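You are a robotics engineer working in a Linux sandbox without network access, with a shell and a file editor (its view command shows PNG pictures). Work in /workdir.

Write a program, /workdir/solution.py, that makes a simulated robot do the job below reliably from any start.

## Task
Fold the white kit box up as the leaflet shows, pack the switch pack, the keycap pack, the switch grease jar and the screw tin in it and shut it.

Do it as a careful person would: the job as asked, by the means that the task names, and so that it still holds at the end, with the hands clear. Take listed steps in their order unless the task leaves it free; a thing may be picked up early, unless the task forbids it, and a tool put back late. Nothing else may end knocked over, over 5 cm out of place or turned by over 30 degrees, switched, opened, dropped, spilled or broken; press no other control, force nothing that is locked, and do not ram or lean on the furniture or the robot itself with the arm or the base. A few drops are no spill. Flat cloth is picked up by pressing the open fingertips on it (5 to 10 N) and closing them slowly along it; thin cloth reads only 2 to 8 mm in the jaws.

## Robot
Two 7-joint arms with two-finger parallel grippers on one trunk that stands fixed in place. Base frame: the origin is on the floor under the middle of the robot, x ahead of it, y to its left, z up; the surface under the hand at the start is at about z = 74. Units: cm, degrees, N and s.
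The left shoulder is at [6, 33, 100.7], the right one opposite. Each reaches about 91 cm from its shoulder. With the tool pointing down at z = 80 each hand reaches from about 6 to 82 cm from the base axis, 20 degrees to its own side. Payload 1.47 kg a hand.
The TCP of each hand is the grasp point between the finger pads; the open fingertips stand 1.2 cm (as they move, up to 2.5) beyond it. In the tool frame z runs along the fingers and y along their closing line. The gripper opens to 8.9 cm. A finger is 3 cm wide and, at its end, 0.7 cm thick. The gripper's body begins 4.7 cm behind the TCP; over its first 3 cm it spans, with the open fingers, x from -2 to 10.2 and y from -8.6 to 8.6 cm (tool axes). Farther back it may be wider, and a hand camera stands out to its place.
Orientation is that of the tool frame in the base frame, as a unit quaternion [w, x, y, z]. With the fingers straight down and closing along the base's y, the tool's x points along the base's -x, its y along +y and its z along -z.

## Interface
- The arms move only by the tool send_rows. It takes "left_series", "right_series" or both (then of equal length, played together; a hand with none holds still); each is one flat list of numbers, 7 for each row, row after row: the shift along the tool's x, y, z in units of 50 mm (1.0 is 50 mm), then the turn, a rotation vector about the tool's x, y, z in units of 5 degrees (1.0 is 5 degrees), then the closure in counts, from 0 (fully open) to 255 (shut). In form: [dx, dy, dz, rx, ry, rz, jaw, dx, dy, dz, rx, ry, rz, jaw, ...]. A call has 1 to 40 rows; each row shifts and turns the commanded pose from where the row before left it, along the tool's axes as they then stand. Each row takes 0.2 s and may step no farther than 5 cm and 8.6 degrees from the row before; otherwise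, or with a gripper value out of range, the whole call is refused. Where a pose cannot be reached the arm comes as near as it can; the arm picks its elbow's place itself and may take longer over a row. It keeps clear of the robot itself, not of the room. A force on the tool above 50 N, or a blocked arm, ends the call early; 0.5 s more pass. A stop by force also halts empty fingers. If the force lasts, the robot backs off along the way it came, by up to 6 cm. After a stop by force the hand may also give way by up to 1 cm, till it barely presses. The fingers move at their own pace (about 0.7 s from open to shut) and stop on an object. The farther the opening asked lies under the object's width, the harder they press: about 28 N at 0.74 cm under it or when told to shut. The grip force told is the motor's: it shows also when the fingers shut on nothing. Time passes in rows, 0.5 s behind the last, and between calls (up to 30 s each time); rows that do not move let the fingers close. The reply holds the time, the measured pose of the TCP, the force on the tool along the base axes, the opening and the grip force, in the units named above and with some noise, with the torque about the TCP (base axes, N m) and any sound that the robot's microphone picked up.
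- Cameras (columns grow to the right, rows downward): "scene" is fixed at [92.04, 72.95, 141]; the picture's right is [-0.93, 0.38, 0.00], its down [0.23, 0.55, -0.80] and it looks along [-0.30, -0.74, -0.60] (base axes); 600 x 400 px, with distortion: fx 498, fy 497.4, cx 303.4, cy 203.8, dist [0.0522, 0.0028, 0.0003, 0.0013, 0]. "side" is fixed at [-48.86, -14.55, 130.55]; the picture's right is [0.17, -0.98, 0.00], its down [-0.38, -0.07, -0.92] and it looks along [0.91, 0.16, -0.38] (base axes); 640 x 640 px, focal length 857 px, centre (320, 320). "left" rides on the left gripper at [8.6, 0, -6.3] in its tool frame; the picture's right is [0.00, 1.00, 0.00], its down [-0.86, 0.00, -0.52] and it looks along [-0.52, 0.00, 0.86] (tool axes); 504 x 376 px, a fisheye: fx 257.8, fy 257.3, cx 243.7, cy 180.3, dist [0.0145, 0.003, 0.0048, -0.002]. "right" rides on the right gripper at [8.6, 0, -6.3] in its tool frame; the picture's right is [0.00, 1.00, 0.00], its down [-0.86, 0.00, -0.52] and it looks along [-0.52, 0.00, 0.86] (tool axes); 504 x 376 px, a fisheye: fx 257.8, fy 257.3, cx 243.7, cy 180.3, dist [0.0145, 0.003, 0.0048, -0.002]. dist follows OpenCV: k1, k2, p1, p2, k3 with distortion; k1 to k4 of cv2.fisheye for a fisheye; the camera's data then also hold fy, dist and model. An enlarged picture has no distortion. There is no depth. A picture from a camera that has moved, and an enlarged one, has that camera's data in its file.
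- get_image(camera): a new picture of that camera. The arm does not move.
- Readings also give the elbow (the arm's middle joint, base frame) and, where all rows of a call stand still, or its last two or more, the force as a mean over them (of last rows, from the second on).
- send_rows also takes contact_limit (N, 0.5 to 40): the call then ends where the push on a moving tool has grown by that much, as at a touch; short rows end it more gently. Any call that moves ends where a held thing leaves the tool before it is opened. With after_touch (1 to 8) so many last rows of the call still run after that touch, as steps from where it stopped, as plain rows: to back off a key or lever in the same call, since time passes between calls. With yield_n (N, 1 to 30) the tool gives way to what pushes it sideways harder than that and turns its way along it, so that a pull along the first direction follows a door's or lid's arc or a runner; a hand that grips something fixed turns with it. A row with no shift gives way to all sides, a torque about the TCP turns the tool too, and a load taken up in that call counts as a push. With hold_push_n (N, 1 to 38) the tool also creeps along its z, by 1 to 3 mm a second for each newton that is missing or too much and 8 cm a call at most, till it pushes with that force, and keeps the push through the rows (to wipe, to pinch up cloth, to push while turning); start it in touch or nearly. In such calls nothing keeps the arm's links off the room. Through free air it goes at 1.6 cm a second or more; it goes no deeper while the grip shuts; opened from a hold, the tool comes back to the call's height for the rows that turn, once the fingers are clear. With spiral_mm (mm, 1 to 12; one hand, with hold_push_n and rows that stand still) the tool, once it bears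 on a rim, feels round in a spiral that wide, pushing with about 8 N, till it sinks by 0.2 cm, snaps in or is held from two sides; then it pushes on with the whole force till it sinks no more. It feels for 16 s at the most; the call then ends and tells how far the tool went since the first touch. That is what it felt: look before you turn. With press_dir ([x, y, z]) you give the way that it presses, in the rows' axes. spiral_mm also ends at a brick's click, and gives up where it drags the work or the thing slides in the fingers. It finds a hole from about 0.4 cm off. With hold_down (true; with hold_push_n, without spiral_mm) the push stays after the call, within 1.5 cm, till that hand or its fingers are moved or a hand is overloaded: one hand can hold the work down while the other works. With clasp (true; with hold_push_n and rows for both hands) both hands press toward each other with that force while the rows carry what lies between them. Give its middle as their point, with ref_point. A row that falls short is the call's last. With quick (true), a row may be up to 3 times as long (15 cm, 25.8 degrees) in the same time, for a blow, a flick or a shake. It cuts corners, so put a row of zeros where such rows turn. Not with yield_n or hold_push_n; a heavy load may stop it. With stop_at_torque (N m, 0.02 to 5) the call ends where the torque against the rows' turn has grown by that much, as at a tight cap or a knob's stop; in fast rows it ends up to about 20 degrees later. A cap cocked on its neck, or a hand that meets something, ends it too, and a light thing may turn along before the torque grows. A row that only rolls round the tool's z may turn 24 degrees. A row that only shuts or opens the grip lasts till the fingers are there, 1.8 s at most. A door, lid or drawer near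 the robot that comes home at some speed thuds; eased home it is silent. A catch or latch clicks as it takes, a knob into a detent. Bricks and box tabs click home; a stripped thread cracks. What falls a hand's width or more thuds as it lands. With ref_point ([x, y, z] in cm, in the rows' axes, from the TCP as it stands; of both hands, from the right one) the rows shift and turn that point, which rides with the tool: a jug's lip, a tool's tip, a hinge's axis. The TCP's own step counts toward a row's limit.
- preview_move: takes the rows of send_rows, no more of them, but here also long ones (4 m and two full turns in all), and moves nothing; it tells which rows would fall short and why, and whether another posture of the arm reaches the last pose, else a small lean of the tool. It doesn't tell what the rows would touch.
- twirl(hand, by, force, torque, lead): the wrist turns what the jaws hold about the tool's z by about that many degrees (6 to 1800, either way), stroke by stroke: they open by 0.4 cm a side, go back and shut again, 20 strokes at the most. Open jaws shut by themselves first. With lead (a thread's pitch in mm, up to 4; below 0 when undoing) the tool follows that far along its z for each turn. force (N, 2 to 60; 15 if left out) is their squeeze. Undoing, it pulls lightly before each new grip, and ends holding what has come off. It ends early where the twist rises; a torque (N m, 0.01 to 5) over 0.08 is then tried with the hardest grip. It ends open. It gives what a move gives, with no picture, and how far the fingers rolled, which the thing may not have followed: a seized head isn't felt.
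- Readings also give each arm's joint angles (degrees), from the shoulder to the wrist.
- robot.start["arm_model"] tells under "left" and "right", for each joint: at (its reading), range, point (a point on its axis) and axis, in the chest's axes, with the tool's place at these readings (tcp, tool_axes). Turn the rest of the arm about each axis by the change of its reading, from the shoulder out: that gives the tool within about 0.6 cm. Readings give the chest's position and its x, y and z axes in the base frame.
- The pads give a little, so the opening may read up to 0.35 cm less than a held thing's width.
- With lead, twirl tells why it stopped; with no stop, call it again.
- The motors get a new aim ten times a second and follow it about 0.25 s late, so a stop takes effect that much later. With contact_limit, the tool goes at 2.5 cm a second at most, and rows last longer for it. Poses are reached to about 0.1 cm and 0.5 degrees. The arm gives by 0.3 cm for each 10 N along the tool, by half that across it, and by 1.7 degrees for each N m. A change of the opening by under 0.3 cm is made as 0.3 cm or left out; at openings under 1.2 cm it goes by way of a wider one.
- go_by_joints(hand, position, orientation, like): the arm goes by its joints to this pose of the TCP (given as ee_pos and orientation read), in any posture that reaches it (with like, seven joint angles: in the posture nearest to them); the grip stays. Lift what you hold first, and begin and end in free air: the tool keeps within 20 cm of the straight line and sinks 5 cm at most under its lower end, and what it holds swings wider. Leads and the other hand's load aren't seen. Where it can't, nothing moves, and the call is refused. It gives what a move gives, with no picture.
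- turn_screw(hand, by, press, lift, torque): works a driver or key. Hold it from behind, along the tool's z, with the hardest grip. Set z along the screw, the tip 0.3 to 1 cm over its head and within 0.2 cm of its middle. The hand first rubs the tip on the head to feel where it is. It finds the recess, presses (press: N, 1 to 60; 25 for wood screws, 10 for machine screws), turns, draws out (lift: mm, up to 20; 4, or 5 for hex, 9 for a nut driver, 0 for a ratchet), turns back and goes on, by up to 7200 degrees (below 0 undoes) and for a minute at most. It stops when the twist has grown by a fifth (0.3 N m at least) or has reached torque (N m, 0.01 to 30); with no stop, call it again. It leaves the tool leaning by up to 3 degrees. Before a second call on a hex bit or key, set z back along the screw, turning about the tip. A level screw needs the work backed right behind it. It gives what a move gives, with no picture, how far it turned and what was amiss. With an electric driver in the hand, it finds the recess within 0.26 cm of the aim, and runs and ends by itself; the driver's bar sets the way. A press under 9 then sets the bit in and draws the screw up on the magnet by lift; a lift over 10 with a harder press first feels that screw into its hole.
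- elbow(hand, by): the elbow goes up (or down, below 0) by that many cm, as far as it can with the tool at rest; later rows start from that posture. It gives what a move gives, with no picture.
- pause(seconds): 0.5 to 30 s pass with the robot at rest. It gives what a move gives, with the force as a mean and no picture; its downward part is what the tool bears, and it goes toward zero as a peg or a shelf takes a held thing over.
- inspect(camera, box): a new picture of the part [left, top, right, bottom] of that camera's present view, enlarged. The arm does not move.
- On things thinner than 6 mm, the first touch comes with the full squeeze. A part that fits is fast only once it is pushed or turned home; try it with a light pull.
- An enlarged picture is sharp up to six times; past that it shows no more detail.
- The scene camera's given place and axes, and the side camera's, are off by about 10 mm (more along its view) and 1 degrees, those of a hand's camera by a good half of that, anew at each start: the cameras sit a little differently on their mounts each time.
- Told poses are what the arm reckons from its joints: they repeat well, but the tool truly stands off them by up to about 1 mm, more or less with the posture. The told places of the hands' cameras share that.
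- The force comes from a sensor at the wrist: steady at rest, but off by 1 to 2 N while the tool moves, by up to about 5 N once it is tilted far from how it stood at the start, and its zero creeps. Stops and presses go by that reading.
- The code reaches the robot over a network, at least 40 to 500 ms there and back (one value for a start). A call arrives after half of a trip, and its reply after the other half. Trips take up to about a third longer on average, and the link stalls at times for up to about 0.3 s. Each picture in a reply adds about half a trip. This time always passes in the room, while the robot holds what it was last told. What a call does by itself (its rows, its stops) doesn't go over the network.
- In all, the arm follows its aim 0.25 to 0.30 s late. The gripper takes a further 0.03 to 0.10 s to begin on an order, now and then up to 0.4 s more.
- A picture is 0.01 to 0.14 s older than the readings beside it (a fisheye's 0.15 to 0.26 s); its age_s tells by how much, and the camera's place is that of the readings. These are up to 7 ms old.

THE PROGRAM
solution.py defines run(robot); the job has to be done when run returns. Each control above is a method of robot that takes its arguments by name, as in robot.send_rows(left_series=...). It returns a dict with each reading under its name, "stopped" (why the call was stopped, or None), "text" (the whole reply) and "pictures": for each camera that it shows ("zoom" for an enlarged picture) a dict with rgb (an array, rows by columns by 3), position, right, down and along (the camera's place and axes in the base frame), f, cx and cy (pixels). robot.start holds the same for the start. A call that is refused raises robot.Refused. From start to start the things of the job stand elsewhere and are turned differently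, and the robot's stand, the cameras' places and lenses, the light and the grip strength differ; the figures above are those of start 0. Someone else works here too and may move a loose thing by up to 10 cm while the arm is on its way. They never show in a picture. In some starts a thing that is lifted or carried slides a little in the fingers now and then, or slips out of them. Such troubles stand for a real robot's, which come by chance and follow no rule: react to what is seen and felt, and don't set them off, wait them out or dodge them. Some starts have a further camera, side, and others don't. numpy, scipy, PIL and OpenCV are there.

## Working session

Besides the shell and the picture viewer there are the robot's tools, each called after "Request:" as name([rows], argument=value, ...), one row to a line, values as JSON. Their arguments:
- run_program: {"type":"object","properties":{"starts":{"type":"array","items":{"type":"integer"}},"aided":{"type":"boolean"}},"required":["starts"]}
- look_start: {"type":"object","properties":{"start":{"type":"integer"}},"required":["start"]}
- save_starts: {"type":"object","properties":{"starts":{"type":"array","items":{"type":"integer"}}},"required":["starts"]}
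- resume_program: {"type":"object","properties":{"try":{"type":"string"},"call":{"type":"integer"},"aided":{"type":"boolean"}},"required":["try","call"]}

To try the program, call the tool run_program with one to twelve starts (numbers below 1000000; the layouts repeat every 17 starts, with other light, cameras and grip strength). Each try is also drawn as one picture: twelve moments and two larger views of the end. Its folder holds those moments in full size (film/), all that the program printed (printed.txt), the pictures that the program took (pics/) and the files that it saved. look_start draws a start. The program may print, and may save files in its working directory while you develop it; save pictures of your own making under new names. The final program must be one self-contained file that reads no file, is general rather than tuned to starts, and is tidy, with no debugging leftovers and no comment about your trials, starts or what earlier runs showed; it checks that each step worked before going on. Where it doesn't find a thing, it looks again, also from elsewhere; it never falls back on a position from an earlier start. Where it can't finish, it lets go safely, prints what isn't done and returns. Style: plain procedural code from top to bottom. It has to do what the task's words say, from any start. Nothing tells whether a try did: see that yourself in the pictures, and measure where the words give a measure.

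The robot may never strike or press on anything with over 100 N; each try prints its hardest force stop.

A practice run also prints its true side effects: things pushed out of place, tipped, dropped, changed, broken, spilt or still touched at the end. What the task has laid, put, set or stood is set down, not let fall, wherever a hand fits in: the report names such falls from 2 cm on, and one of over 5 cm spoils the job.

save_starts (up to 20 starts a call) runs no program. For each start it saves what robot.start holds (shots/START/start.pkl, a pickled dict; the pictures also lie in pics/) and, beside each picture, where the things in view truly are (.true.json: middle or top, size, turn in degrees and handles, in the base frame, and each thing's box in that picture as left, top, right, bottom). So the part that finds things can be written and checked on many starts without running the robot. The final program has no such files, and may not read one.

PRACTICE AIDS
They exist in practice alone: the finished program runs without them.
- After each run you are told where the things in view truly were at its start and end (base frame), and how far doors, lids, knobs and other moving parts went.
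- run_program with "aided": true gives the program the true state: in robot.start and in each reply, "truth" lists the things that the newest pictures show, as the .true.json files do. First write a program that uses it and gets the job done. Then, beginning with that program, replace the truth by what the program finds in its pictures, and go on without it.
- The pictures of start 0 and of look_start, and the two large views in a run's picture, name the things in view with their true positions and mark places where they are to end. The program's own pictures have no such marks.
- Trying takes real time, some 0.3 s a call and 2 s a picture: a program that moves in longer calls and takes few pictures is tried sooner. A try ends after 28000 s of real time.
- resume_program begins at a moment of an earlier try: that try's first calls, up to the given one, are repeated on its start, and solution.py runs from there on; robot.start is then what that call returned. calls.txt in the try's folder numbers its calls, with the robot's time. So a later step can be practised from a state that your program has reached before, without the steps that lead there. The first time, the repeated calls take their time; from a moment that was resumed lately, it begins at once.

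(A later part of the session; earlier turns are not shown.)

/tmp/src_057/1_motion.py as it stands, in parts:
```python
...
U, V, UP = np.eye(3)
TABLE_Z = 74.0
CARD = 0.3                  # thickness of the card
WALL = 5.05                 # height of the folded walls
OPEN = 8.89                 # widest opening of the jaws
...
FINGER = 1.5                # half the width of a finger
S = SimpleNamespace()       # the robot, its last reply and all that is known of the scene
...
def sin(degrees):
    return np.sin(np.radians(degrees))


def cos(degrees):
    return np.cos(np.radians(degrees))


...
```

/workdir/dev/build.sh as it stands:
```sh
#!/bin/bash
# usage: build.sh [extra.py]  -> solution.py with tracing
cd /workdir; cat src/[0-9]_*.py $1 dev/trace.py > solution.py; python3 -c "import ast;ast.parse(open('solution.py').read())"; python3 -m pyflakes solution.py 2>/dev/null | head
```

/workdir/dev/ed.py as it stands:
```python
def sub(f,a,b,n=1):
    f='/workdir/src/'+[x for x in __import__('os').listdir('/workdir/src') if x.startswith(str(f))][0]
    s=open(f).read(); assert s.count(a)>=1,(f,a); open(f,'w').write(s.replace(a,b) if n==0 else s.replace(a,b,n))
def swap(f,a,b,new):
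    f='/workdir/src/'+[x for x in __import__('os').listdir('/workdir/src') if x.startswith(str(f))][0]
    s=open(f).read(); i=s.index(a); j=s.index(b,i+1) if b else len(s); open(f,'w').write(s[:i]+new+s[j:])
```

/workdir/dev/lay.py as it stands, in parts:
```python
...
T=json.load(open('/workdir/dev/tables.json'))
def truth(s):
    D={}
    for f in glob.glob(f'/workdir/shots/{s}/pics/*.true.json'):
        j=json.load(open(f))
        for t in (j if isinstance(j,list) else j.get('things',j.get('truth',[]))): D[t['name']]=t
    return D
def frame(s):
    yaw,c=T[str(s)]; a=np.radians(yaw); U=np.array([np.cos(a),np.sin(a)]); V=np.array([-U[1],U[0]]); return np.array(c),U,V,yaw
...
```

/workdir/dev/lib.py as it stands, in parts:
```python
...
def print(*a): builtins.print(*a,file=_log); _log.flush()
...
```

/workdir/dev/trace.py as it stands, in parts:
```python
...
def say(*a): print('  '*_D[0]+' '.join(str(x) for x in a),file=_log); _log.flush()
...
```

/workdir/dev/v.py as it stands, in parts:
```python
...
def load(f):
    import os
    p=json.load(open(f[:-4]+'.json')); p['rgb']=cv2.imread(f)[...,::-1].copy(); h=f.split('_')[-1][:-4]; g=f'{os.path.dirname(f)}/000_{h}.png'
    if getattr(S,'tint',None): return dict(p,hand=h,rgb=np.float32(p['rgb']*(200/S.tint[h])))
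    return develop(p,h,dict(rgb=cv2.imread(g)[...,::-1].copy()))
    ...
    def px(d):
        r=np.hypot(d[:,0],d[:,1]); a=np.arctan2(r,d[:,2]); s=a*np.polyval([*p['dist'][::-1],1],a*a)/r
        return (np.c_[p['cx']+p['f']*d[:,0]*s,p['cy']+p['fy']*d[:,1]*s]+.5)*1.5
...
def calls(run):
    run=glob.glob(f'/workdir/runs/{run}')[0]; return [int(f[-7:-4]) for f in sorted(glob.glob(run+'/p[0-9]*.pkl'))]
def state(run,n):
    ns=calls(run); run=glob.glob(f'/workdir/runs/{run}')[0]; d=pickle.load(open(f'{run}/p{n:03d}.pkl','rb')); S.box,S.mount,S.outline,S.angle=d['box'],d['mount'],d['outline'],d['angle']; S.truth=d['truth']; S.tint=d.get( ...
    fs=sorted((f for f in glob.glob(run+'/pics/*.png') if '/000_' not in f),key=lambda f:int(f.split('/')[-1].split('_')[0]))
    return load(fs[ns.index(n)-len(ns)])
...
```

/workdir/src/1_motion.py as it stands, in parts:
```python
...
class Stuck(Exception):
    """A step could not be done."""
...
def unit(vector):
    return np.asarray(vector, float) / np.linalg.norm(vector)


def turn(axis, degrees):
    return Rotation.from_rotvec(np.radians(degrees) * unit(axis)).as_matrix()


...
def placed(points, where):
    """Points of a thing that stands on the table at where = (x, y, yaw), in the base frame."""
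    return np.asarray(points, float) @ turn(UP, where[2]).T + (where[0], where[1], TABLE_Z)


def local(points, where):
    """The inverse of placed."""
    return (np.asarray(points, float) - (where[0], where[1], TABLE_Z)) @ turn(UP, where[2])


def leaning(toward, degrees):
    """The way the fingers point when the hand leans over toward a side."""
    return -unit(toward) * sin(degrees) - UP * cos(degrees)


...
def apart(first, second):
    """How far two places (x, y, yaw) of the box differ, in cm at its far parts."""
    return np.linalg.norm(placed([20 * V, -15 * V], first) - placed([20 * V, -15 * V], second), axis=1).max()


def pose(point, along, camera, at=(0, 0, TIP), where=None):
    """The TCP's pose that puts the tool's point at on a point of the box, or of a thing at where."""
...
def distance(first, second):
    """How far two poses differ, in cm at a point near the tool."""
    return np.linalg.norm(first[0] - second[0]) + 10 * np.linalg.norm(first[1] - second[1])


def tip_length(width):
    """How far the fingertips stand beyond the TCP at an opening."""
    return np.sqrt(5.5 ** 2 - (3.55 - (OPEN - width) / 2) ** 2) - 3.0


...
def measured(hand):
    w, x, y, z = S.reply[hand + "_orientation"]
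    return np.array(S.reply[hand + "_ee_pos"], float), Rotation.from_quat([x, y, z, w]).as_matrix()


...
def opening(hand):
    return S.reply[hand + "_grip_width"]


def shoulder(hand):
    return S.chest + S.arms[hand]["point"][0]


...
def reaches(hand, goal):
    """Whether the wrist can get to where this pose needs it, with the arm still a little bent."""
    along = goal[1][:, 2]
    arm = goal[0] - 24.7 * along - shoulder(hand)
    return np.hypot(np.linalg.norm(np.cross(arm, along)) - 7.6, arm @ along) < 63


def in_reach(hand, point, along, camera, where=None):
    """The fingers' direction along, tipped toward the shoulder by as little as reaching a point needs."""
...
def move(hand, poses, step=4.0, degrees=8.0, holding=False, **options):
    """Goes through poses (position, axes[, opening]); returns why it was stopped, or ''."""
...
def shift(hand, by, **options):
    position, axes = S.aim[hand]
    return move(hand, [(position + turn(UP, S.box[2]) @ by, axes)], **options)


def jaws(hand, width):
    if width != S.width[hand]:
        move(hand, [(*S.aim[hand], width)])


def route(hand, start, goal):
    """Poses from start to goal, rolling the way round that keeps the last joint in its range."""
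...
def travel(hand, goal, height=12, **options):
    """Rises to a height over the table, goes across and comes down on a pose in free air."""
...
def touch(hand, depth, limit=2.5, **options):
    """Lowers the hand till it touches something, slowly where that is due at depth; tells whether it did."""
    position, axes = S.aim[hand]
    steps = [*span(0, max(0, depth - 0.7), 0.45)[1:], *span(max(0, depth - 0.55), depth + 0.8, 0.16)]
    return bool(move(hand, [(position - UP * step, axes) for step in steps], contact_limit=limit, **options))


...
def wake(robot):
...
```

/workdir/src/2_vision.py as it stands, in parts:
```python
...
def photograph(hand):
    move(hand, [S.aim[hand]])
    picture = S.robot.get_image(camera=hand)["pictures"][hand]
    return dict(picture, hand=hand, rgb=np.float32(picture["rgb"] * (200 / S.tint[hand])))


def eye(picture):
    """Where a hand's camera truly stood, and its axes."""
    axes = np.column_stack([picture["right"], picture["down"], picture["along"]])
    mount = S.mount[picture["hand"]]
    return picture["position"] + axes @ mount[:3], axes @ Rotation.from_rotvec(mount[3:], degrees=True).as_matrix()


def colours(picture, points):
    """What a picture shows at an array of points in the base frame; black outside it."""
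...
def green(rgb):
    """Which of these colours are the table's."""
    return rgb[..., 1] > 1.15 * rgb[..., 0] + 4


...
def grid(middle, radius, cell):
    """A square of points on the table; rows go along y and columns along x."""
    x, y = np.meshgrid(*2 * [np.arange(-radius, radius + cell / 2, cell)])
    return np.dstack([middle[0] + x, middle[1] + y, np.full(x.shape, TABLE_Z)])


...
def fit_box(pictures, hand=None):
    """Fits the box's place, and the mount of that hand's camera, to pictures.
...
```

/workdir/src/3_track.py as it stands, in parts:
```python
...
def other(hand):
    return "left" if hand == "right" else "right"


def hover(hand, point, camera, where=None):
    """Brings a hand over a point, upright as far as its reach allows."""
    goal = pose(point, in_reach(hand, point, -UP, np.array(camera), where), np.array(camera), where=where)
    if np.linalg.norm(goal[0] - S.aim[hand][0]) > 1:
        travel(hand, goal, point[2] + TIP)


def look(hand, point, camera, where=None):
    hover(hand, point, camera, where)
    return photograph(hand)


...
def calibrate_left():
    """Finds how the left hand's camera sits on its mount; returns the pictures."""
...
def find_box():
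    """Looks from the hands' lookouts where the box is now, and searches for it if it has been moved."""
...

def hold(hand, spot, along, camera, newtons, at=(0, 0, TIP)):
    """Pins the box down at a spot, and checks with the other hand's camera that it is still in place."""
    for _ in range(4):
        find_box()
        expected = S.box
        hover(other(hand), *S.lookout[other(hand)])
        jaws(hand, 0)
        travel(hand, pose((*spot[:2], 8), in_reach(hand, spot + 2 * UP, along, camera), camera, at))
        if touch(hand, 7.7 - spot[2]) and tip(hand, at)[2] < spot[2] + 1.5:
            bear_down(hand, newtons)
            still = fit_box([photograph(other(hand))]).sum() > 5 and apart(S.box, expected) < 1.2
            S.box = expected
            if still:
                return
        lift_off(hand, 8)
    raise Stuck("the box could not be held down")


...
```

View /workdir/dev/m.png

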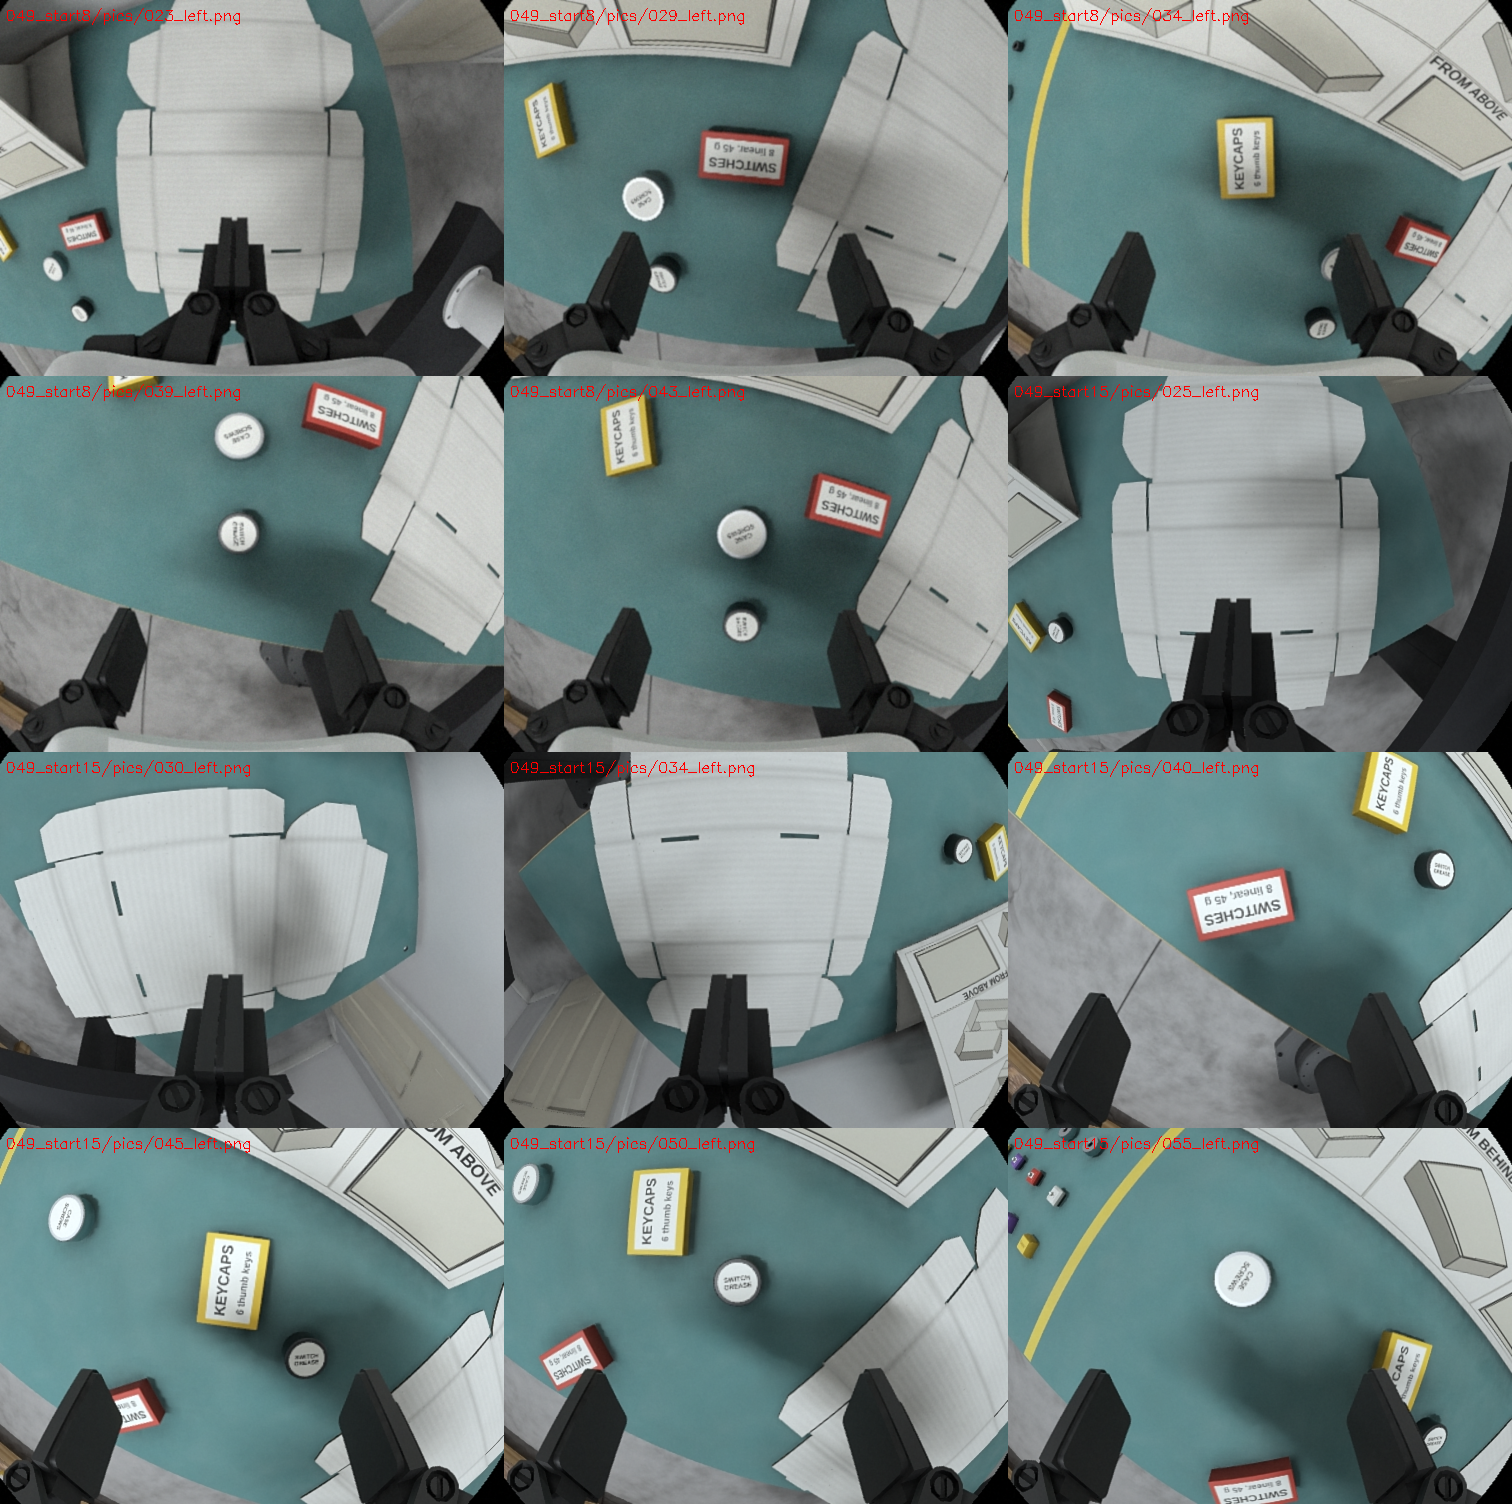

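```bash
cd /workdir; cat dev/lay.py | head -40; cat /tmp/wp.py | head -40; python3 - <<'E'
import cv2,glob,numpy as np
ims=[cv2.imread(f'shots/{s}/pics/000_scene.png')[60:330,0:300] for s in (0,1,2,3,4,5,6,9,10,13,15,16)]
ims=[cv2.resize(i,None,fx=1.5,fy=1.5,interpolation=cv2.INTER_CUBIC) for i in ims]
cv2.imwrite('dev/m.png',np.vstack([np.hstack(ims[k:k+4]) for k in range(0,len(ims),4)]))
E
```

```text
import json,numpy as np,glob
T=json.load(open('/workdir/dev/tables.json'))
def truth(s):
    D={}
    for f in glob.glob(f'/workdir/shots/{s}/pics/*.true.json'):
        j=json.load(open(f))
        for t in (j if isinstance(j,list) else j.get('things',j.get('truth',[]))): D[t['name']]=t
    return D
def frame(s):
    yaw,c=T[str(s)]; a=np.radians(yaw); U=np.array([np.cos(a),np.sin(a)]); V=np.array([-U[1],U[0]]); return np.array(c),U,V,yaw
def tc(s,p):
    c,U,V,_=frame(s); d=np.array(p[:2])-c; return np.array([-d@U,d@V])
exec(open('/workdir/dev/v.py').read())
import lay
d=pickle.load(open('runs/052_start1/state1.pkl','rb')); vars(S).update(d)
for s in range(17):
    c,Uu,Vv,yaw=lay.frame(s); S.table=np.r_[c,yaw]; S.depth=48
    pts=[(-l,28.8+k) for l in range(40,82) for k in range(0,15,3)]
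    for n,t in lay.truth(s).items():
        if n in('switch pack','keycap pack','switch grease jar','screw tin'):
            q=lay.tc(s,t['centre']); r=3.8 if 'pack' in n else 2.3
            pts+=[(-q[0]+r*cos(a),q[1]+r*sin(a)) for a in range(0,360,30)]
    S.taken=np.array(pts); w=work_place()
    print(s,'L',local(shoulder('left'),w)[:2].round(),'R',local(shoulder('right'),w)[:2].round(),'in table',local(np.r_[w[:2],74],S.table)[:2],w[2]-yaw)
for h in ('left','right'):
    for q in ([38.4,3.7,-1.6,118.2,-.1,57.9,133.5],[50,10,0,120,0,55,-40],[-20,10,0,120,0,55,40]):
        p,R,_=forward(h,q); x,y,_=p-shoulder(h); q1=-np.degrees(np.arctan2(y,x)); print(h,q,q1,np.degrees(np.arctan2(R[1,0],-R[0,0]))-q1,R[:,2])
```

View /workdir/dev/m.png

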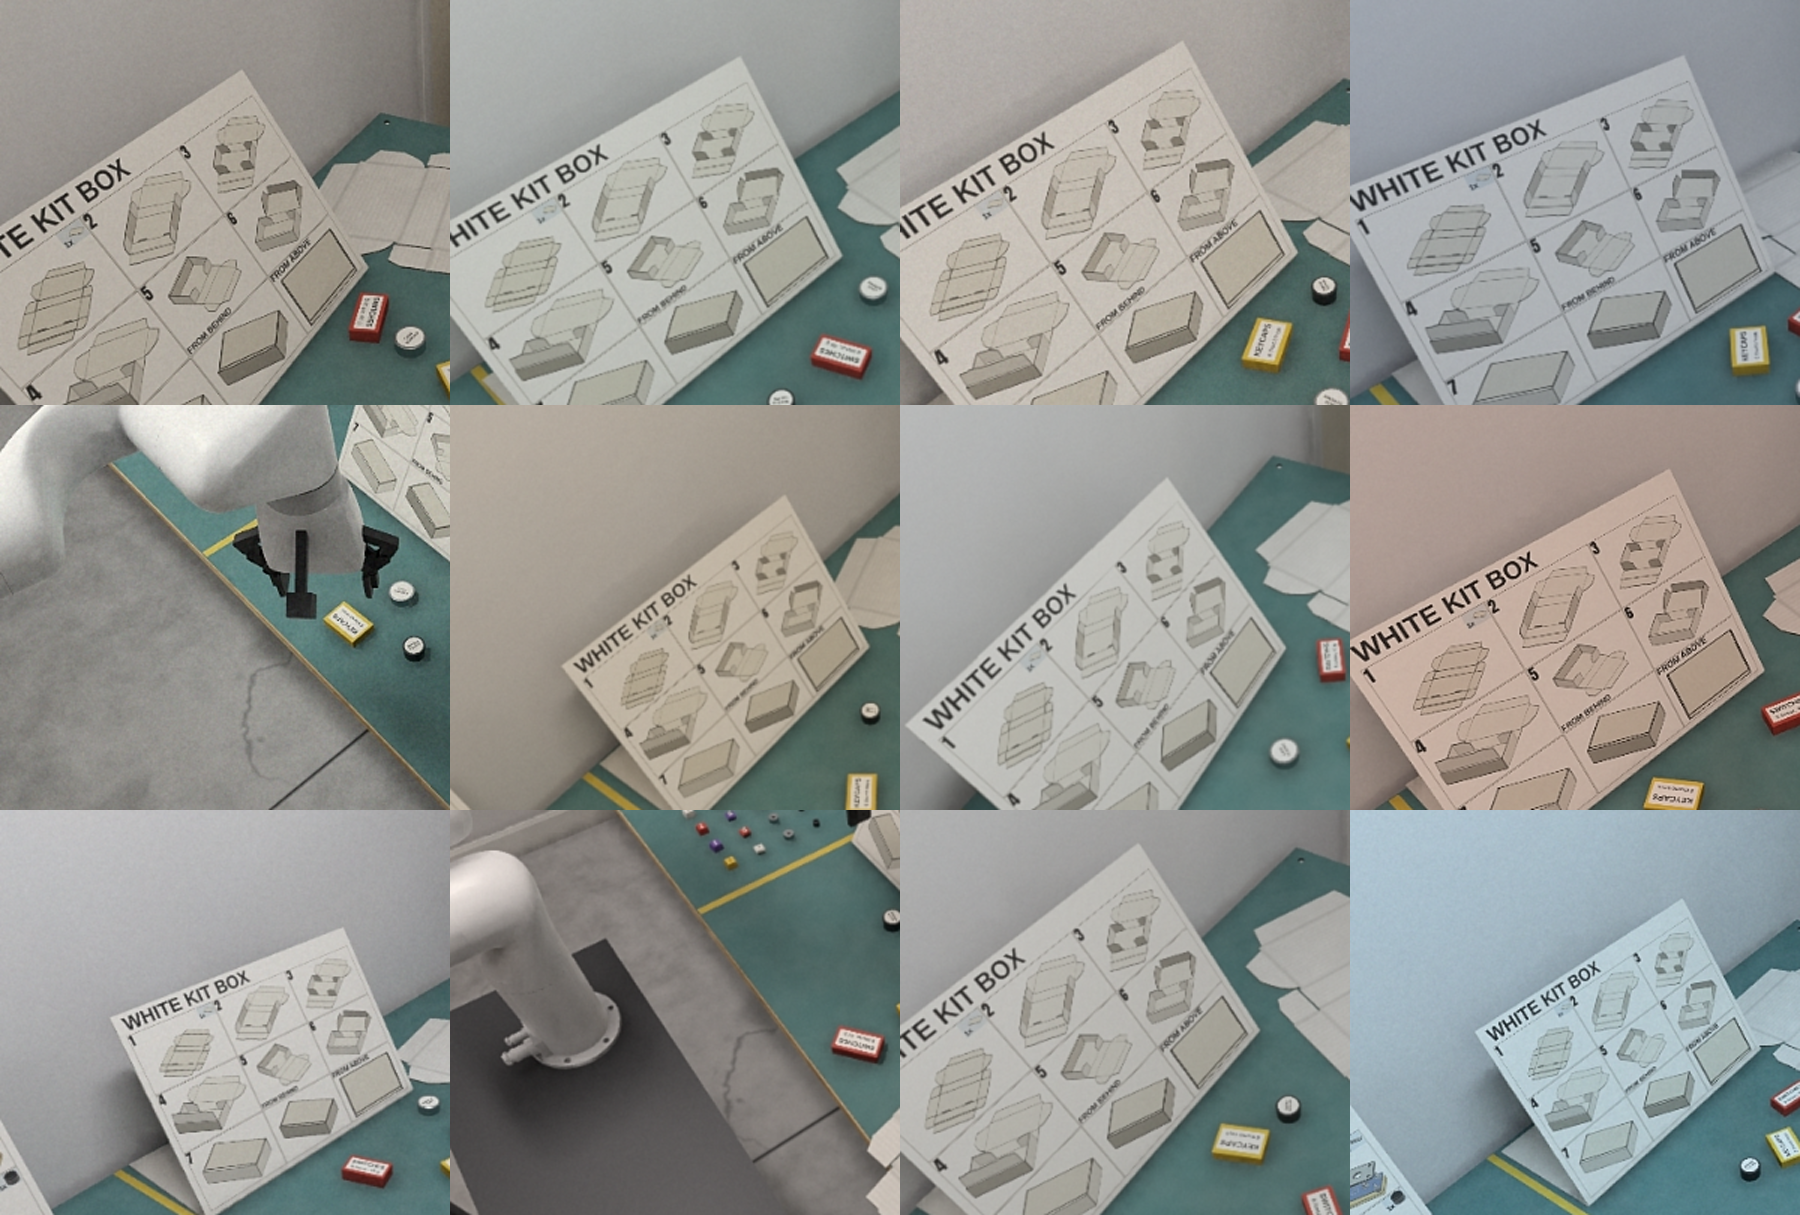

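```bash
cd /workdir; cat > src/5_pack.py <<'E'


# ---------------------------------------------------------------------------------- packing

def red(rgb):
    return rgb[..., 0] > 1.4 * rgb[..., 1] + 8


def yellow(rgb):
    return (np.minimum(rgb[..., 0], rgb[..., 1]) > 1.35 * rgb[..., 2] + 12) & ~red(rgb)


def plain(rgb):
    return ~(green(rgb) | red(rgb) | yellow(rgb))


def white(rgb):
    return plain(rgb) & (rgb.min(axis=-1) > 100)


def thing(size, colour, dark, spot, camera, lengthwise=False):
    """A thing to pack: its length, width and height, the test for its colour, how much of it is dark at least,
    its spot in the box, the way the hand's camera points there and whether the jaws span its length."""
    return SimpleNamespace(**locals(), round=size[0] == size[1])


THINGS = {"switch pack": thing((6.6, 3.6, 1.9), red, 0, (-5.4, 0.2), V),
          "keycap pack": thing((6.2, 4.2, 1.6), yellow, 0, (-0.7, 0.9), -U, True),
          "switch grease jar": thing((3.2, 3.2, 2.0), plain, 0.2, (5, -1.9), V),
          "screw tin": thing((3.8, 3.8, 1.7), white, 0, (5.2, 2.3), V)}


def on_table(points, margin):
    u, v, _ = np.moveaxis(local(points, S.table), -1, 0)
    return (u < -margin) & (v > margin) & (v < S.depth - margin)


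def spot_thing(picture, name):
    """Where a picture shows a thing, as (x, y, yaw of its length, length, width); None if it doesn't."""
    item, position = THINGS[name], eye(picture)[0]
    cells = grid(position, 34, 0.1)
    rgb = colours(picture, cells + UP * item.size[2])
    mask = cv2.morphologyEx(np.uint8(item.colour(rgb)), cv2.MORPH_OPEN, np.ones((2, 2)))
    mask = cv2.morphologyEx(mask, cv2.MORPH_CLOSE, np.ones((5, 5)))
    found = []
    for contour in cv2.findContours(mask, cv2.RETR_EXTERNAL, cv2.CHAIN_APPROX_SIMPLE)[0]:
        hull = cv2.convexHull(contour)
        top = np.float32(0.1 * hull[:, 0] + cells[0, 0, :2] - position[:2])
        foot = top * np.float32(1 + item.size[2] / (position[2] - TABLE_Z - item.size[2]))
        area, shape = (cv2.contourArea(top), top) if item.colour is white else cv2.intersectConvexConvex(top, foot)
        if not 4 < area < 40:
            continue
        middle, sides, yaw = cv2.minAreaRect(shape)
        length, width = max(sides), min(sides)
        misfit = 2 * abs(length - item.size[0]) + max(2 * (width - item.size[1]), (item.size[1] - width) / 3)
        inside = cv2.fillConvexPoly(0 * mask, hull, 1) > 0
        place = position[:2] + middle
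        if misfit < 1.5 and np.mean(rgb[inside].max(axis=1) < 90) >= item.dark and on_table((*place, 0), 0):
            found.append((misfit, *place, yaw + 90 * (sides[1] > sides[0]), length, width))
    return np.array(min(found)[1:]) if found else None
E
cat > /tmp/a.py <<'E'
exec(open('/workdir/dev/v.py').read())
import lay,os
np.set_printoptions(precision=2)
def test(p,T,tag):
    pos,ax=eye(p); out=[]
    for n in THINGS:
        t=T[n]; d=(np.array(t['centre'])-pos)@ax; r=np.hypot(*d[:2]); a=np.arctan2(r,d[2]); px=np.array([p['cx'],p['cy']])+p['f']*a*d[:2]/r
        vis=20<px[0]<484 and 15<px[1]<360 and np.linalg.norm(d[:2])<60 and np.abs(np.array(t['centre'])-pos)[:2].max()<31
        f=spot_thing(p,n)
        if f is None:
            if vis: out.append(f'{n[:9]} MISS@{px.round().astype(int)}')
        else:
            e=np.linalg.norm(f[:2]-t['centre'][:2]); out.append(f"{n[:9]} {'FALSE ' if e>2 else ''}e{e:.2f}"+('' if THINGS[n].round else f" y{(f[2]-t['yaw']+90)%180-90:.0f}")+f" {f[3]:.1f}x{f[4]:.1f}")
    if out: print(tag,' | '.join(out))
for r,s in (('049_start8',8),('049_start15',15),('057_start1',1),('057_start13',13),('055_start4',4),('057_start6',6)):
    c,_,_,yaw=lay.frame(s); S.table=np.r_[c,yaw]; S.depth=48; T=lay.truth(s)
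    ns=calls(r)
    for n in (ns if r[:3]=='049' else ns[10:24:2]):
        p=state(r,n)
        if p['hand']=='left': test(p,{**T,**S.truth},f'{r} {n}')
E
python3 /tmp/a.py
```

```text
057_start1 76 switch pa e0.44 y0 6.3x3.4 | keycap pa e0.20 y-0 6.2x4.2 | screw tin e0.33 3.7x3.7
057_start1 95 screw tin FALSE e8.18 4.1x2.1
057_start1 118 switch pa e0.41 y-0 6.3x3.4 | keycap pa e0.18 y0 6.1x4.2 | screw tin e0.38 3.7x3.7
057_start13 63 switch pa e0.92 y-0 6.3x3.4 | screw tin FALSE e45.76 4.1x2.9
057_start13 76 switch pa e0.20 y0 6.6x3.5 | keycap pa e0.21 y1 6.2x4.2 | screw tin e0.33 3.7x3.6
057_start13 93 switch pa e0.29 y0 6.3x3.4 | keycap pa e0.28 y1 6.2x4.1
057_start13 107 screw tin FALSE e8.10 3.9x1.8
057_start13 116 switch pa e0.18 y1 6.6x3.5 | keycap pa e0.18 y1 6.3x4.2 | screw tin e0.31 3.7x3.6
055_start4 81 switch pa e0.27 y-1 6.5x3.4 | switch gr MISS@[320  34] | screw tin e1.10 3.7x2.1
055_start4 122 switch pa e0.25 y-1 6.5x3.4 | switch gr MISS@[321  36] | screw tin e0.95 3.7x2.3
057_start6 77 switch pa e0.09 y0 6.2x3.6
057_start6 83 switch pa e1.90 y0 6.6x3.5 | switch gr FALSE e2.44 3.0x2.2 | screw tin FALSE e56.45 4.1x2.3
```

```bash
cd /workdir; cat > /tmp/e.py <<'E'
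exec(open('/workdir/dev/ed.py').read())
swap(5,'def thing(',None,'''def thing(size, colour, spot, camera, lengthwise=False):
    """A thing to pack: its length, width and height, the test for its colour, its spot in the box,
    the way the hand's camera points there and whether the jaws span its length."""
    return SimpleNamespace(**locals(), round=size[0] == size[1])


THINGS = {"switch pack": thing((6.6, 3.6, 1.9), red, (-5.4, 0.2), V),
          "keycap pack": thing((6.2, 4.2, 1.6), yellow, (-0.7, 0.9), -U, True),
          "switch grease jar": thing((3.2, 3.2, 2.0), plain, (5, -1.9), V),
          "screw tin": thing((3.8, 3.8, 1.7), white, (5.2, 2.3), V)}
GRIP_LOW = 0.55             # the fingertips grip a thing this far over its foot
CARRY = WALL + 1.2          # a thing's foot is carried at this height


def on_table(points, margin):
    u, v, _ = np.moveaxis(local(points, S.table), -1, 0)
    return (u < -margin) & (v > margin) & (v < S.depth - margin)


def spot_thing(picture, name):
    """Where a picture shows a thing, as (x, y, yaw of its length, length, width); None if it doesn't."""
    item, position = THINGS[name], eye(picture)[0]
    cells = grid(position, 34, 0.1)
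    rgb = colours(picture, cells + UP * item.size[2])
    mask = cv2.morphologyEx(np.uint8(item.colour(rgb)), cv2.MORPH_CLOSE, np.ones((3, 3)))
    found = []
    for contour in cv2.findContours(mask, cv2.RETR_EXTERNAL, cv2.CHAIN_APPROX_SIMPLE)[0]:
        hull = cv2.convexHull(contour)
        if not 5 < cv2.contourArea(hull) / 100 < 70:
            continue
        shape = np.float32(0.1 * hull[:, 0] + cells[0, 0, :2] - position[:2])
        if item.colour is not white:
            # The sides show too: the footprint is what the blob covers both at the top's height and on the table.
            foot = shape * np.float32(1 + item.size[2] / (position[2] - TABLE_Z - item.size[2]))
            area, shape = cv2.intersectConvexConvex(shape, foot)
            if area < 3:
                continue
        middle, sides, yaw = cv2.minAreaRect(shape)
        place, length, width = position[:2] + middle, max(sides), min(sides)
        widths = np.array(item.size[1:2] if item.colour is white else item.size[1:])
        misfit = abs(length - item.size[0]) + abs(width - widths).min()
        dark = np.mean(rgb[cv2.fillConvexPoly(0 * mask, hull, 1) > 0].max(axis=1) < 90)
        if misfit < 0.9 and (dark > 0.2 or item.colour is not plain) and on_table((*place, 0), 0):
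            found.append((misfit, *place, yaw + 90 * (sides[1] > sides[0]), length, width))
    return np.array(min(found)[1:]) if found else None


def find_thing(name):
    """Scans the table beside the box for a thing; returns its place and the picture that shows it."""
    for camera in (V, V - U, V + U):
        for u in (-45, -60, -30):
            picture = look("left", np.array([u, 15, 17]), camera, S.table)
            place = spot_thing(picture, name)
            if place is not None:
                return place, picture
    raise Stuck(f"the {name} was not found")


def clutter(pictures, around):
    """A square of points round a place, and how far each is from anything on the table and from anything big."""
    cells = grid(around, 40, 0.25)
    rgb = np.array([colours(picture, cells) for picture in pictures])
    taken = ~green(rgb).any(axis=0) & on_table(cells, 1)
    low = cv2.morphologyEx(np.uint8(taken), cv2.MORPH_OPEN, np.ones((5, 5)))
    tall = cv2.morphologyEx(np.uint8(taken & (rgb[..., 0] > 55).any(axis=0)), cv2.MORPH_OPEN, np.ones((25, 25)))
    return cells, *(0.25 * cv2.distanceTransform(1 - mask, cv2.DIST_L2, 5) for mask in (low, tall))


def gripping(where, camera, lean, width, lift=0.0, back=0.0):
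    """The pose with the jaws this wide round a thing at where, raised by lift and drawn back along the fingers."""
    return pose((0, 0, GRIP_LOW + FINGER * sin(lean) + lift), leaning(-camera, lean), camera,
                (0, 0, tip_length(width) + back), where)


def choose_grip(name, place, pictures):
    """How a thing is best gripped: the camera's direction in its frame, the hand's lean, its width in the jaws,
    and whether it can go straight into the box like that."""
    item = THINGS[name]
    cells, low, tall = clutter(pictures, place)
    ahead = unit((placed((0, 0, 0), place) - shoulder("left")) * (1, 1, 0)) @ turn(UP, place[2])
    now = S.aim["left"][1][:, 1] @ turn(UP, place[2])

    def least(gaps, xs, ys, camera):
        spots = [x * camera + y * np.cross(UP, camera) for x in xs for y in ys]
        columns, rows, _ = np.rint((placed(spots, place) - cells[0, 0]) * 4).astype(int).T
        return gaps[rows, columns].min()

    found = []
    for angle in range(0, 360, 10):
        camera = turn(UP, angle) @ U
        skew = 0 if item.round else abs((angle + 45) % 90 - 45)
        lengthwise = abs(sin(angle)) > 0.7
        width = place[3] if lengthwise or item.round else place[4]
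        leans = [lean for lean in (0, 10, 20, 28, 35, 40) if reaches("left", gripping(place, camera, lean, width))
                 and reaches("left", gripping(place, camera, lean, width, CARRY))]
        if leans and skew <= (10 if lengthwise else 20) and camera @ ahead > cos(155):
            direct = leans[0] == 0 and skew == 0 and (item.round or lengthwise == item.lengthwise)
            finger = width / 2 + 1.5
            cost = (4 * (not direct) + skew / 5 + leans[0] / 10 - camera @ ahead - np.cross(camera, UP) @ now
                    + 8 * max(0, 0.9 - least(low, (-1.3, 0, 1.3), (-finger, finger), camera))
                    + 3 * max(0, 2 - least(tall, (-4, 0, 4), (-5, 5), camera))
                    + 3 * max(0, 2 - least(tall, (7, 10), (0,), camera)) * (leans[0] < 20))
            found.append((cost, angle, leans[0], width + 3 * sin(skew), direct))
    if not found:
        raise Stuck(f"the {name} is out of reach")
    _, angle, lean, width, direct = min(found)
    return SimpleNamespace(camera=turn(UP, angle) @ U, lean=lean, width=width, direct=direct)


def take(name):
    """Picks a thing up; returns its grip and the pictures of its surroundings, or None if it was missed."""
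    place, overview = find_thing(name)
    pictures = [overview]
    for _ in range(4):
        grip = choose_grip(name, place, pictures)
        wide = min(OPEN, grip.width + 2)
        over = gripping(place, grip.camera, grip.lean, wide, back=9)
        if len(pictures) > 1 and distance(S.aim["left"], over) < 4:
            break
        jaws("left", wide)
        travel("left", over, 16)
        pictures = [overview, photograph("left")]
        place = spot_thing(pictures[1], name)
        if place is None:
            return None
    else:
        return None
    move("left", [(*gripping(place, grip.camera, grip.lean, wide, back=back), wide) for back in (9, 4.5, 4.5)])
    if not move("left", [gripping(place, grip.camera, grip.lean, wide)], step=0.4, contact_limit=4):
        jaws("left", 0)
        if grip.width - 1.8 < opening("left") < grip.width + 0.8:
            grip.width = opening("left")
            if not shift("left", CARRY * UP, step=1.5, holding=True):
                return grip, pictures
        jaws("left", wide)
    move("left", [over])
    return None


def carry(goal):
    """Takes what the left hand holds across to a pose; tells whether it is still in the jaws."""
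    why = move("left", route("left", S.aim["left"], goal), holding=True)
    return not why and opening("left") > 1


def set_down(grip, where, camera, floor):
    """Lowers what the left hand holds till it stands at where, and lets it go; tells whether it did."""
    if not carry(gripping(where, camera, grip.lean, grip.width, CARRY)):
        return False
    goal = gripping(where, camera, grip.lean, grip.width, floor)
    touch("left", CARRY - floor, holding=True)
    if opening("left") > 1 and measured("left")[0][2] > goal[0][2] + 2:
        shift("left", 2 * UP)
        return False
    stood = opening("left") > 1
    jaws("left", grip.width + 1)
    shift("left", 11 * UP, step=2)
    return stood


def free_spot(pictures):
    """A clear place on the table that the left hand reaches upright, and the way from its shoulder to it."""
    cells, low, tall = clutter(pictures, S.aim["left"][0])
    ways = (cells - shoulder("left"))[..., :2]
    cost = (np.maximum(0, 9 - low) + np.maximum(0, 13 - tall) + 100 * ~on_table(cells, 6)
            + 2 * np.maximum(0, abs(np.linalg.norm(ways, axis=2) - 55) - 12)
            + 0.02 * np.linalg.norm(cells - S.aim["left"][0], axis=2))
    best = np.unravel_index(cost.argmin(), cost.shape)
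    return np.r_[cells[best][:2], np.degrees(np.arctan2(*ways[best][::-1]))]


def stow(name, grip):
    """Sets the thing in the jaws down at its spot in the box; tells whether it did."""
    item = THINGS[name]
    for tries in range(3):
        beside = np.r_[placed((-18, 0, 0), S.box)[:2], S.box[2]]
        if not carry(gripping(beside, item.camera, 0, grip.width, CARRY)):
            return False
        if tries or not in_place("right"):
            find_box()
            travel("left", gripping(np.r_[placed((-18, 0, 0), S.box)[:2], S.box[2]], item.camera, 0, grip.width, CARRY))
        if set_down(grip, np.r_[placed((*item.spot, 0), S.box)[:2], S.box[2]], item.camera, CARD):
            return True
    raise Stuck(f"the {name} did not go down into the box")


def pack(name):
    """Puts a thing into the box, by way of a free spot on the table if it can't be gripped right where it lies."""
    for _ in range(7):
        taken = take(name)
        if taken:
            grip, pictures = taken
            if not grip.direct:
                set_down(grip, free_spot(pictures), U, 0)
            elif stow(name, grip):
                return
    raise Stuck(f"the {name} could not be packed")


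def pack_things():
    S.lookout["left"] = (np.array([0, -2, 17]), V)
    for name in THINGS:
        find_box()
        pack(name)
    find_box()
''')
sub(3,'''            still = fit_box([photograph(other(hand))]).sum() > 5 and apart(S.box, expected) < 1.2
            S.box = expected
            if still:
                return
''','''            if in_place(other(hand)):
                return
''')
sub(3,"        expected = S.box\n","")
sub(3,'def hold(','''def in_place(hand):
    """Whether a hand's camera shows the box where it was last found."""
    expected = S.box
    still = fit_box([photograph(hand)]).sum() > 5 and apart(S.box, expected) < 1.2
    S.box = expected
    return still


def hold(''')
E
python3 /tmp/e.py; python3 /tmp/a.py
cat > /tmp/p.py <<'E'

def probe():
    hover('right',*S.lookout['right'])
    calibrate_left()
    S.lookout["left"] = (np.array([-14, -4, 17]), (-1, -1, 0))
_sp=spot_thing
def spot_thing(p,n):
    f=_sp(p,n); t=_T.get(n,{})
    say('spot',_N['calls'],n,None if f is None else f,'' if f is None or not t else f"e {f[:2]-t['centre'][:2]} yaw {(f[2]-t['yaw']+90)%180-90:.0f}",t.get('centre'),t.get('tilt')); return f
_cg=choose_grip
def choose_grip(*a):
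    g=_cg(*a); say('grip',g); return g
STEPS=['set_out','probe','pack_things']
TRACE=dict(take=1,stow=1,set_down=1,pack=0,free_spot=0,calibrate_left=0,discover_box=0,unfold_arm=0)
E
dev/build.sh /tmp/p.py
cat > /tmp/b.py <<'E'
exec(open('/workdir/dev/v.py').read())
import lay
for s in range(17):
    d=pickle.load(open(f'/workdir/shots/{s}/start.pkl','rb'))
    wake(SimpleNamespace(start=d))
    c,_,_,yaw=lay.frame(s); S.table=np.r_[c,yaw]; S.depth=48; T=lay.truth(s)
    def clutter(p,around):
        cells=grid(around,40,.25); return cells,np.full(cells.shape[:2],9.),np.full(cells.shape[:2],9.)
    out=[]
    for n,it in THINGS.items():
        t=T[n]; pl=np.r_[t['centre'][:2],t['yaw'],it.size[:2]]
        try: g=choose_grip(n,pl,[]); out.append(f"{np.linalg.norm(pl[:2]-shoulder('left')[:2]):.0f} l{g.lean} {'D' if g.direct else 'S'} w{g.width:.1f}")
        except Stuck as e: out.append('NO')
    ls=[]
    for u in (-45,-60,-30):
        try: ls.append(round(np.degrees(np.arccos(-in_reach('left',np.array([u,15,17]),-UP,V,S.table)[2]))))
        except Stuck: ls.append('NO')
    print(s,out,ls)
E
python3 /tmp/b.py
```

```text
057_start1 76 switch pa e0.38 y0 6.3x3.4 | keycap pa e0.19 y-0 6.2x4.2 | screw tin e0.26 3.7x3.7
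057_start1 118 switch pa e0.35 y-0 6.3x3.4 | keycap pa e0.17 y0 6.1x4.2 | screw tin e0.30 3.7x3.7
057_start13 63 switch pa e0.89 y-0 6.3x3.4
057_start13 76 switch pa e0.34 y0 6.6x3.5 | keycap pa e0.30 y1 6.2x4.2 | screw tin e0.36 3.7x3.6
057_start13 93 switch pa e0.43 y0 6.3x3.4 | keycap pa e0.39 y1 6.2x4.1
057_start13 116 switch pa e0.33 y1 6.6x3.5 | keycap pa e0.29 y1 6.3x4.2 | screw tin e0.37 3.7x3.6
055_start4 81 switch pa e0.26 y-1 6.5x3.4 | switch gr MISS@[320  34]
055_start4 122 switch pa e0.24 y-1 6.5x3.4 | switch gr MISS@[321  36]
057_start6 77 switch pa e0.08 y0 6.2x3.6
057_start6 83 switch pa e1.76 y0 6.6x3.5 | switch gr FALSE e2.26 3.0x2.3
0 ['75 l10 S w6.6', '63 l0 D w6.2', '56 l0 D w3.2', '69 l0 D w3.8'] [0, 9, 0]
1 ['78 l20 S w3.6', '66 l0 D w6.2', '83 l35 S w3.2', '78 l20 S w3.8'] [15, 30, 6]
2 ['70 l0 D w3.6', '80 l28 S w6.2', '76 l20 S w3.2', '72 l10 S w3.8'] [6, 18, 0]
3 ['68 l0 D w3.6', '74 l10 S w6.2', '58 l0 D w3.2', '65 l0 D w3.8'] [0, 6, 0]
4 ['63 l0 D w3.6', '58 l0 D w6.2', '57 l0 D w3.2', '65 l0 D w3.8'] [0, 0, 0]
5 ['73 l10 S w6.6', '77 l20 S w6.2', '78 l20 S w3.2', '66 l0 D w3.8'] [12, 24, 6]
6 ['62 l0 D w3.6', '56 l0 D w6.2', '55 l0 D w3.2', '68 l0 D w3.8'] [0, 0, 0]
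7 ['64 l0 D w3.6', '63 l0 D w6.2', '69 l0 D w3.2', '74 l10 S w3.8'] [0, 6, 0]
8 ['76 l20 S w6.6', '82 l28 S w4.2', '65 l0 D w3.2', '73 l10 S w3.8'] [6, 15, 6]
9 ['75 l20 S w6.6', '84 l35 S w4.2', '66 l0 D w3.2', '73 l10 S w3.8'] [6, 18, 0]
10 ['80 l28 S w3.6', '66 l0 D w6.2', '68 l0 D w3.2', '74 l10 S w3.8'] [3, 18, 0]
11 ['64 l0 D w3.6', '63 l0 D w6.2', '58 l0 D w3.2', '52 l0 D w3.8'] [0, 0, 0]
12 ['70 l10 S w6.6', '70 l0 D w6.2', '64 l0 D w3.2', '57 l0 D w3.8'] [0, 9, 0]
13 ['40 l0 D w3.6', '49 l0 D w6.2', '49 l0 D w3.2', '55 l0 D w3.8'] [0, 0, 0]
14 ['68 l0 D w3.6', '79 l28 S w4.2', '71 l10 S w3.2', '71 l10 S w3.8'] [6, 18, 0]
15 ['69 l0 D w3.6', '79 l20 S w4.2', '74 l10 S w3.2', 'NO'] [3, 15, 0]
16 ['62 l0 D w3.6', '63 l0 D w6.2', '69 l0 D w3.2', '54 l0 D w3.8'] [0, 3, 0]
```

```bash
cd /workdir; cat > /tmp/e.py <<'E'
exec(open('/workdir/dev/ed.py').read())
sub(5,'''    return pose((0, 0, GRIP_LOW + FINGER * sin(lean) + lift), leaning(-camera, lean), camera,
                (0, 0, tip_length(width) + back), where)
''','''    aside = FINGER * sin(lean)
    return pose((0, 0, GRIP_LOW + (FINGER - aside) * sin(lean) + lift), leaning(-camera, lean), camera,
                (-aside, 0, tip_length(width) + back), where)
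''')
sub(5,"GRIP_LOW = 0.55 ","GRIP_LOW = 0.5  ")
sub(5,"(0, 10, 20, 28, 35, 40)","(0, *range(10, 56, 5))")
E
python3 /tmp/e.py; python3 /tmp/b.py | sed -n '2p;10p;16p'; dev/build.sh /tmp/p.py
```

```text
1 ['78 l20 S w3.6', '66 l0 D w6.2', '83 l35 S w3.2', '78 l20 S w3.8'] [15, 30, 6]
9 ['75 l15 S w6.6', '84 l40 S w4.2', '66 l0 D w3.2', '73 l10 S w3.8'] [6, 18, 0]
15 ['69 l0 D w3.6', '79 l25 S w4.2', '74 l10 S w3.2', '86 l45 S w3.8'] [3, 15, 0]
```

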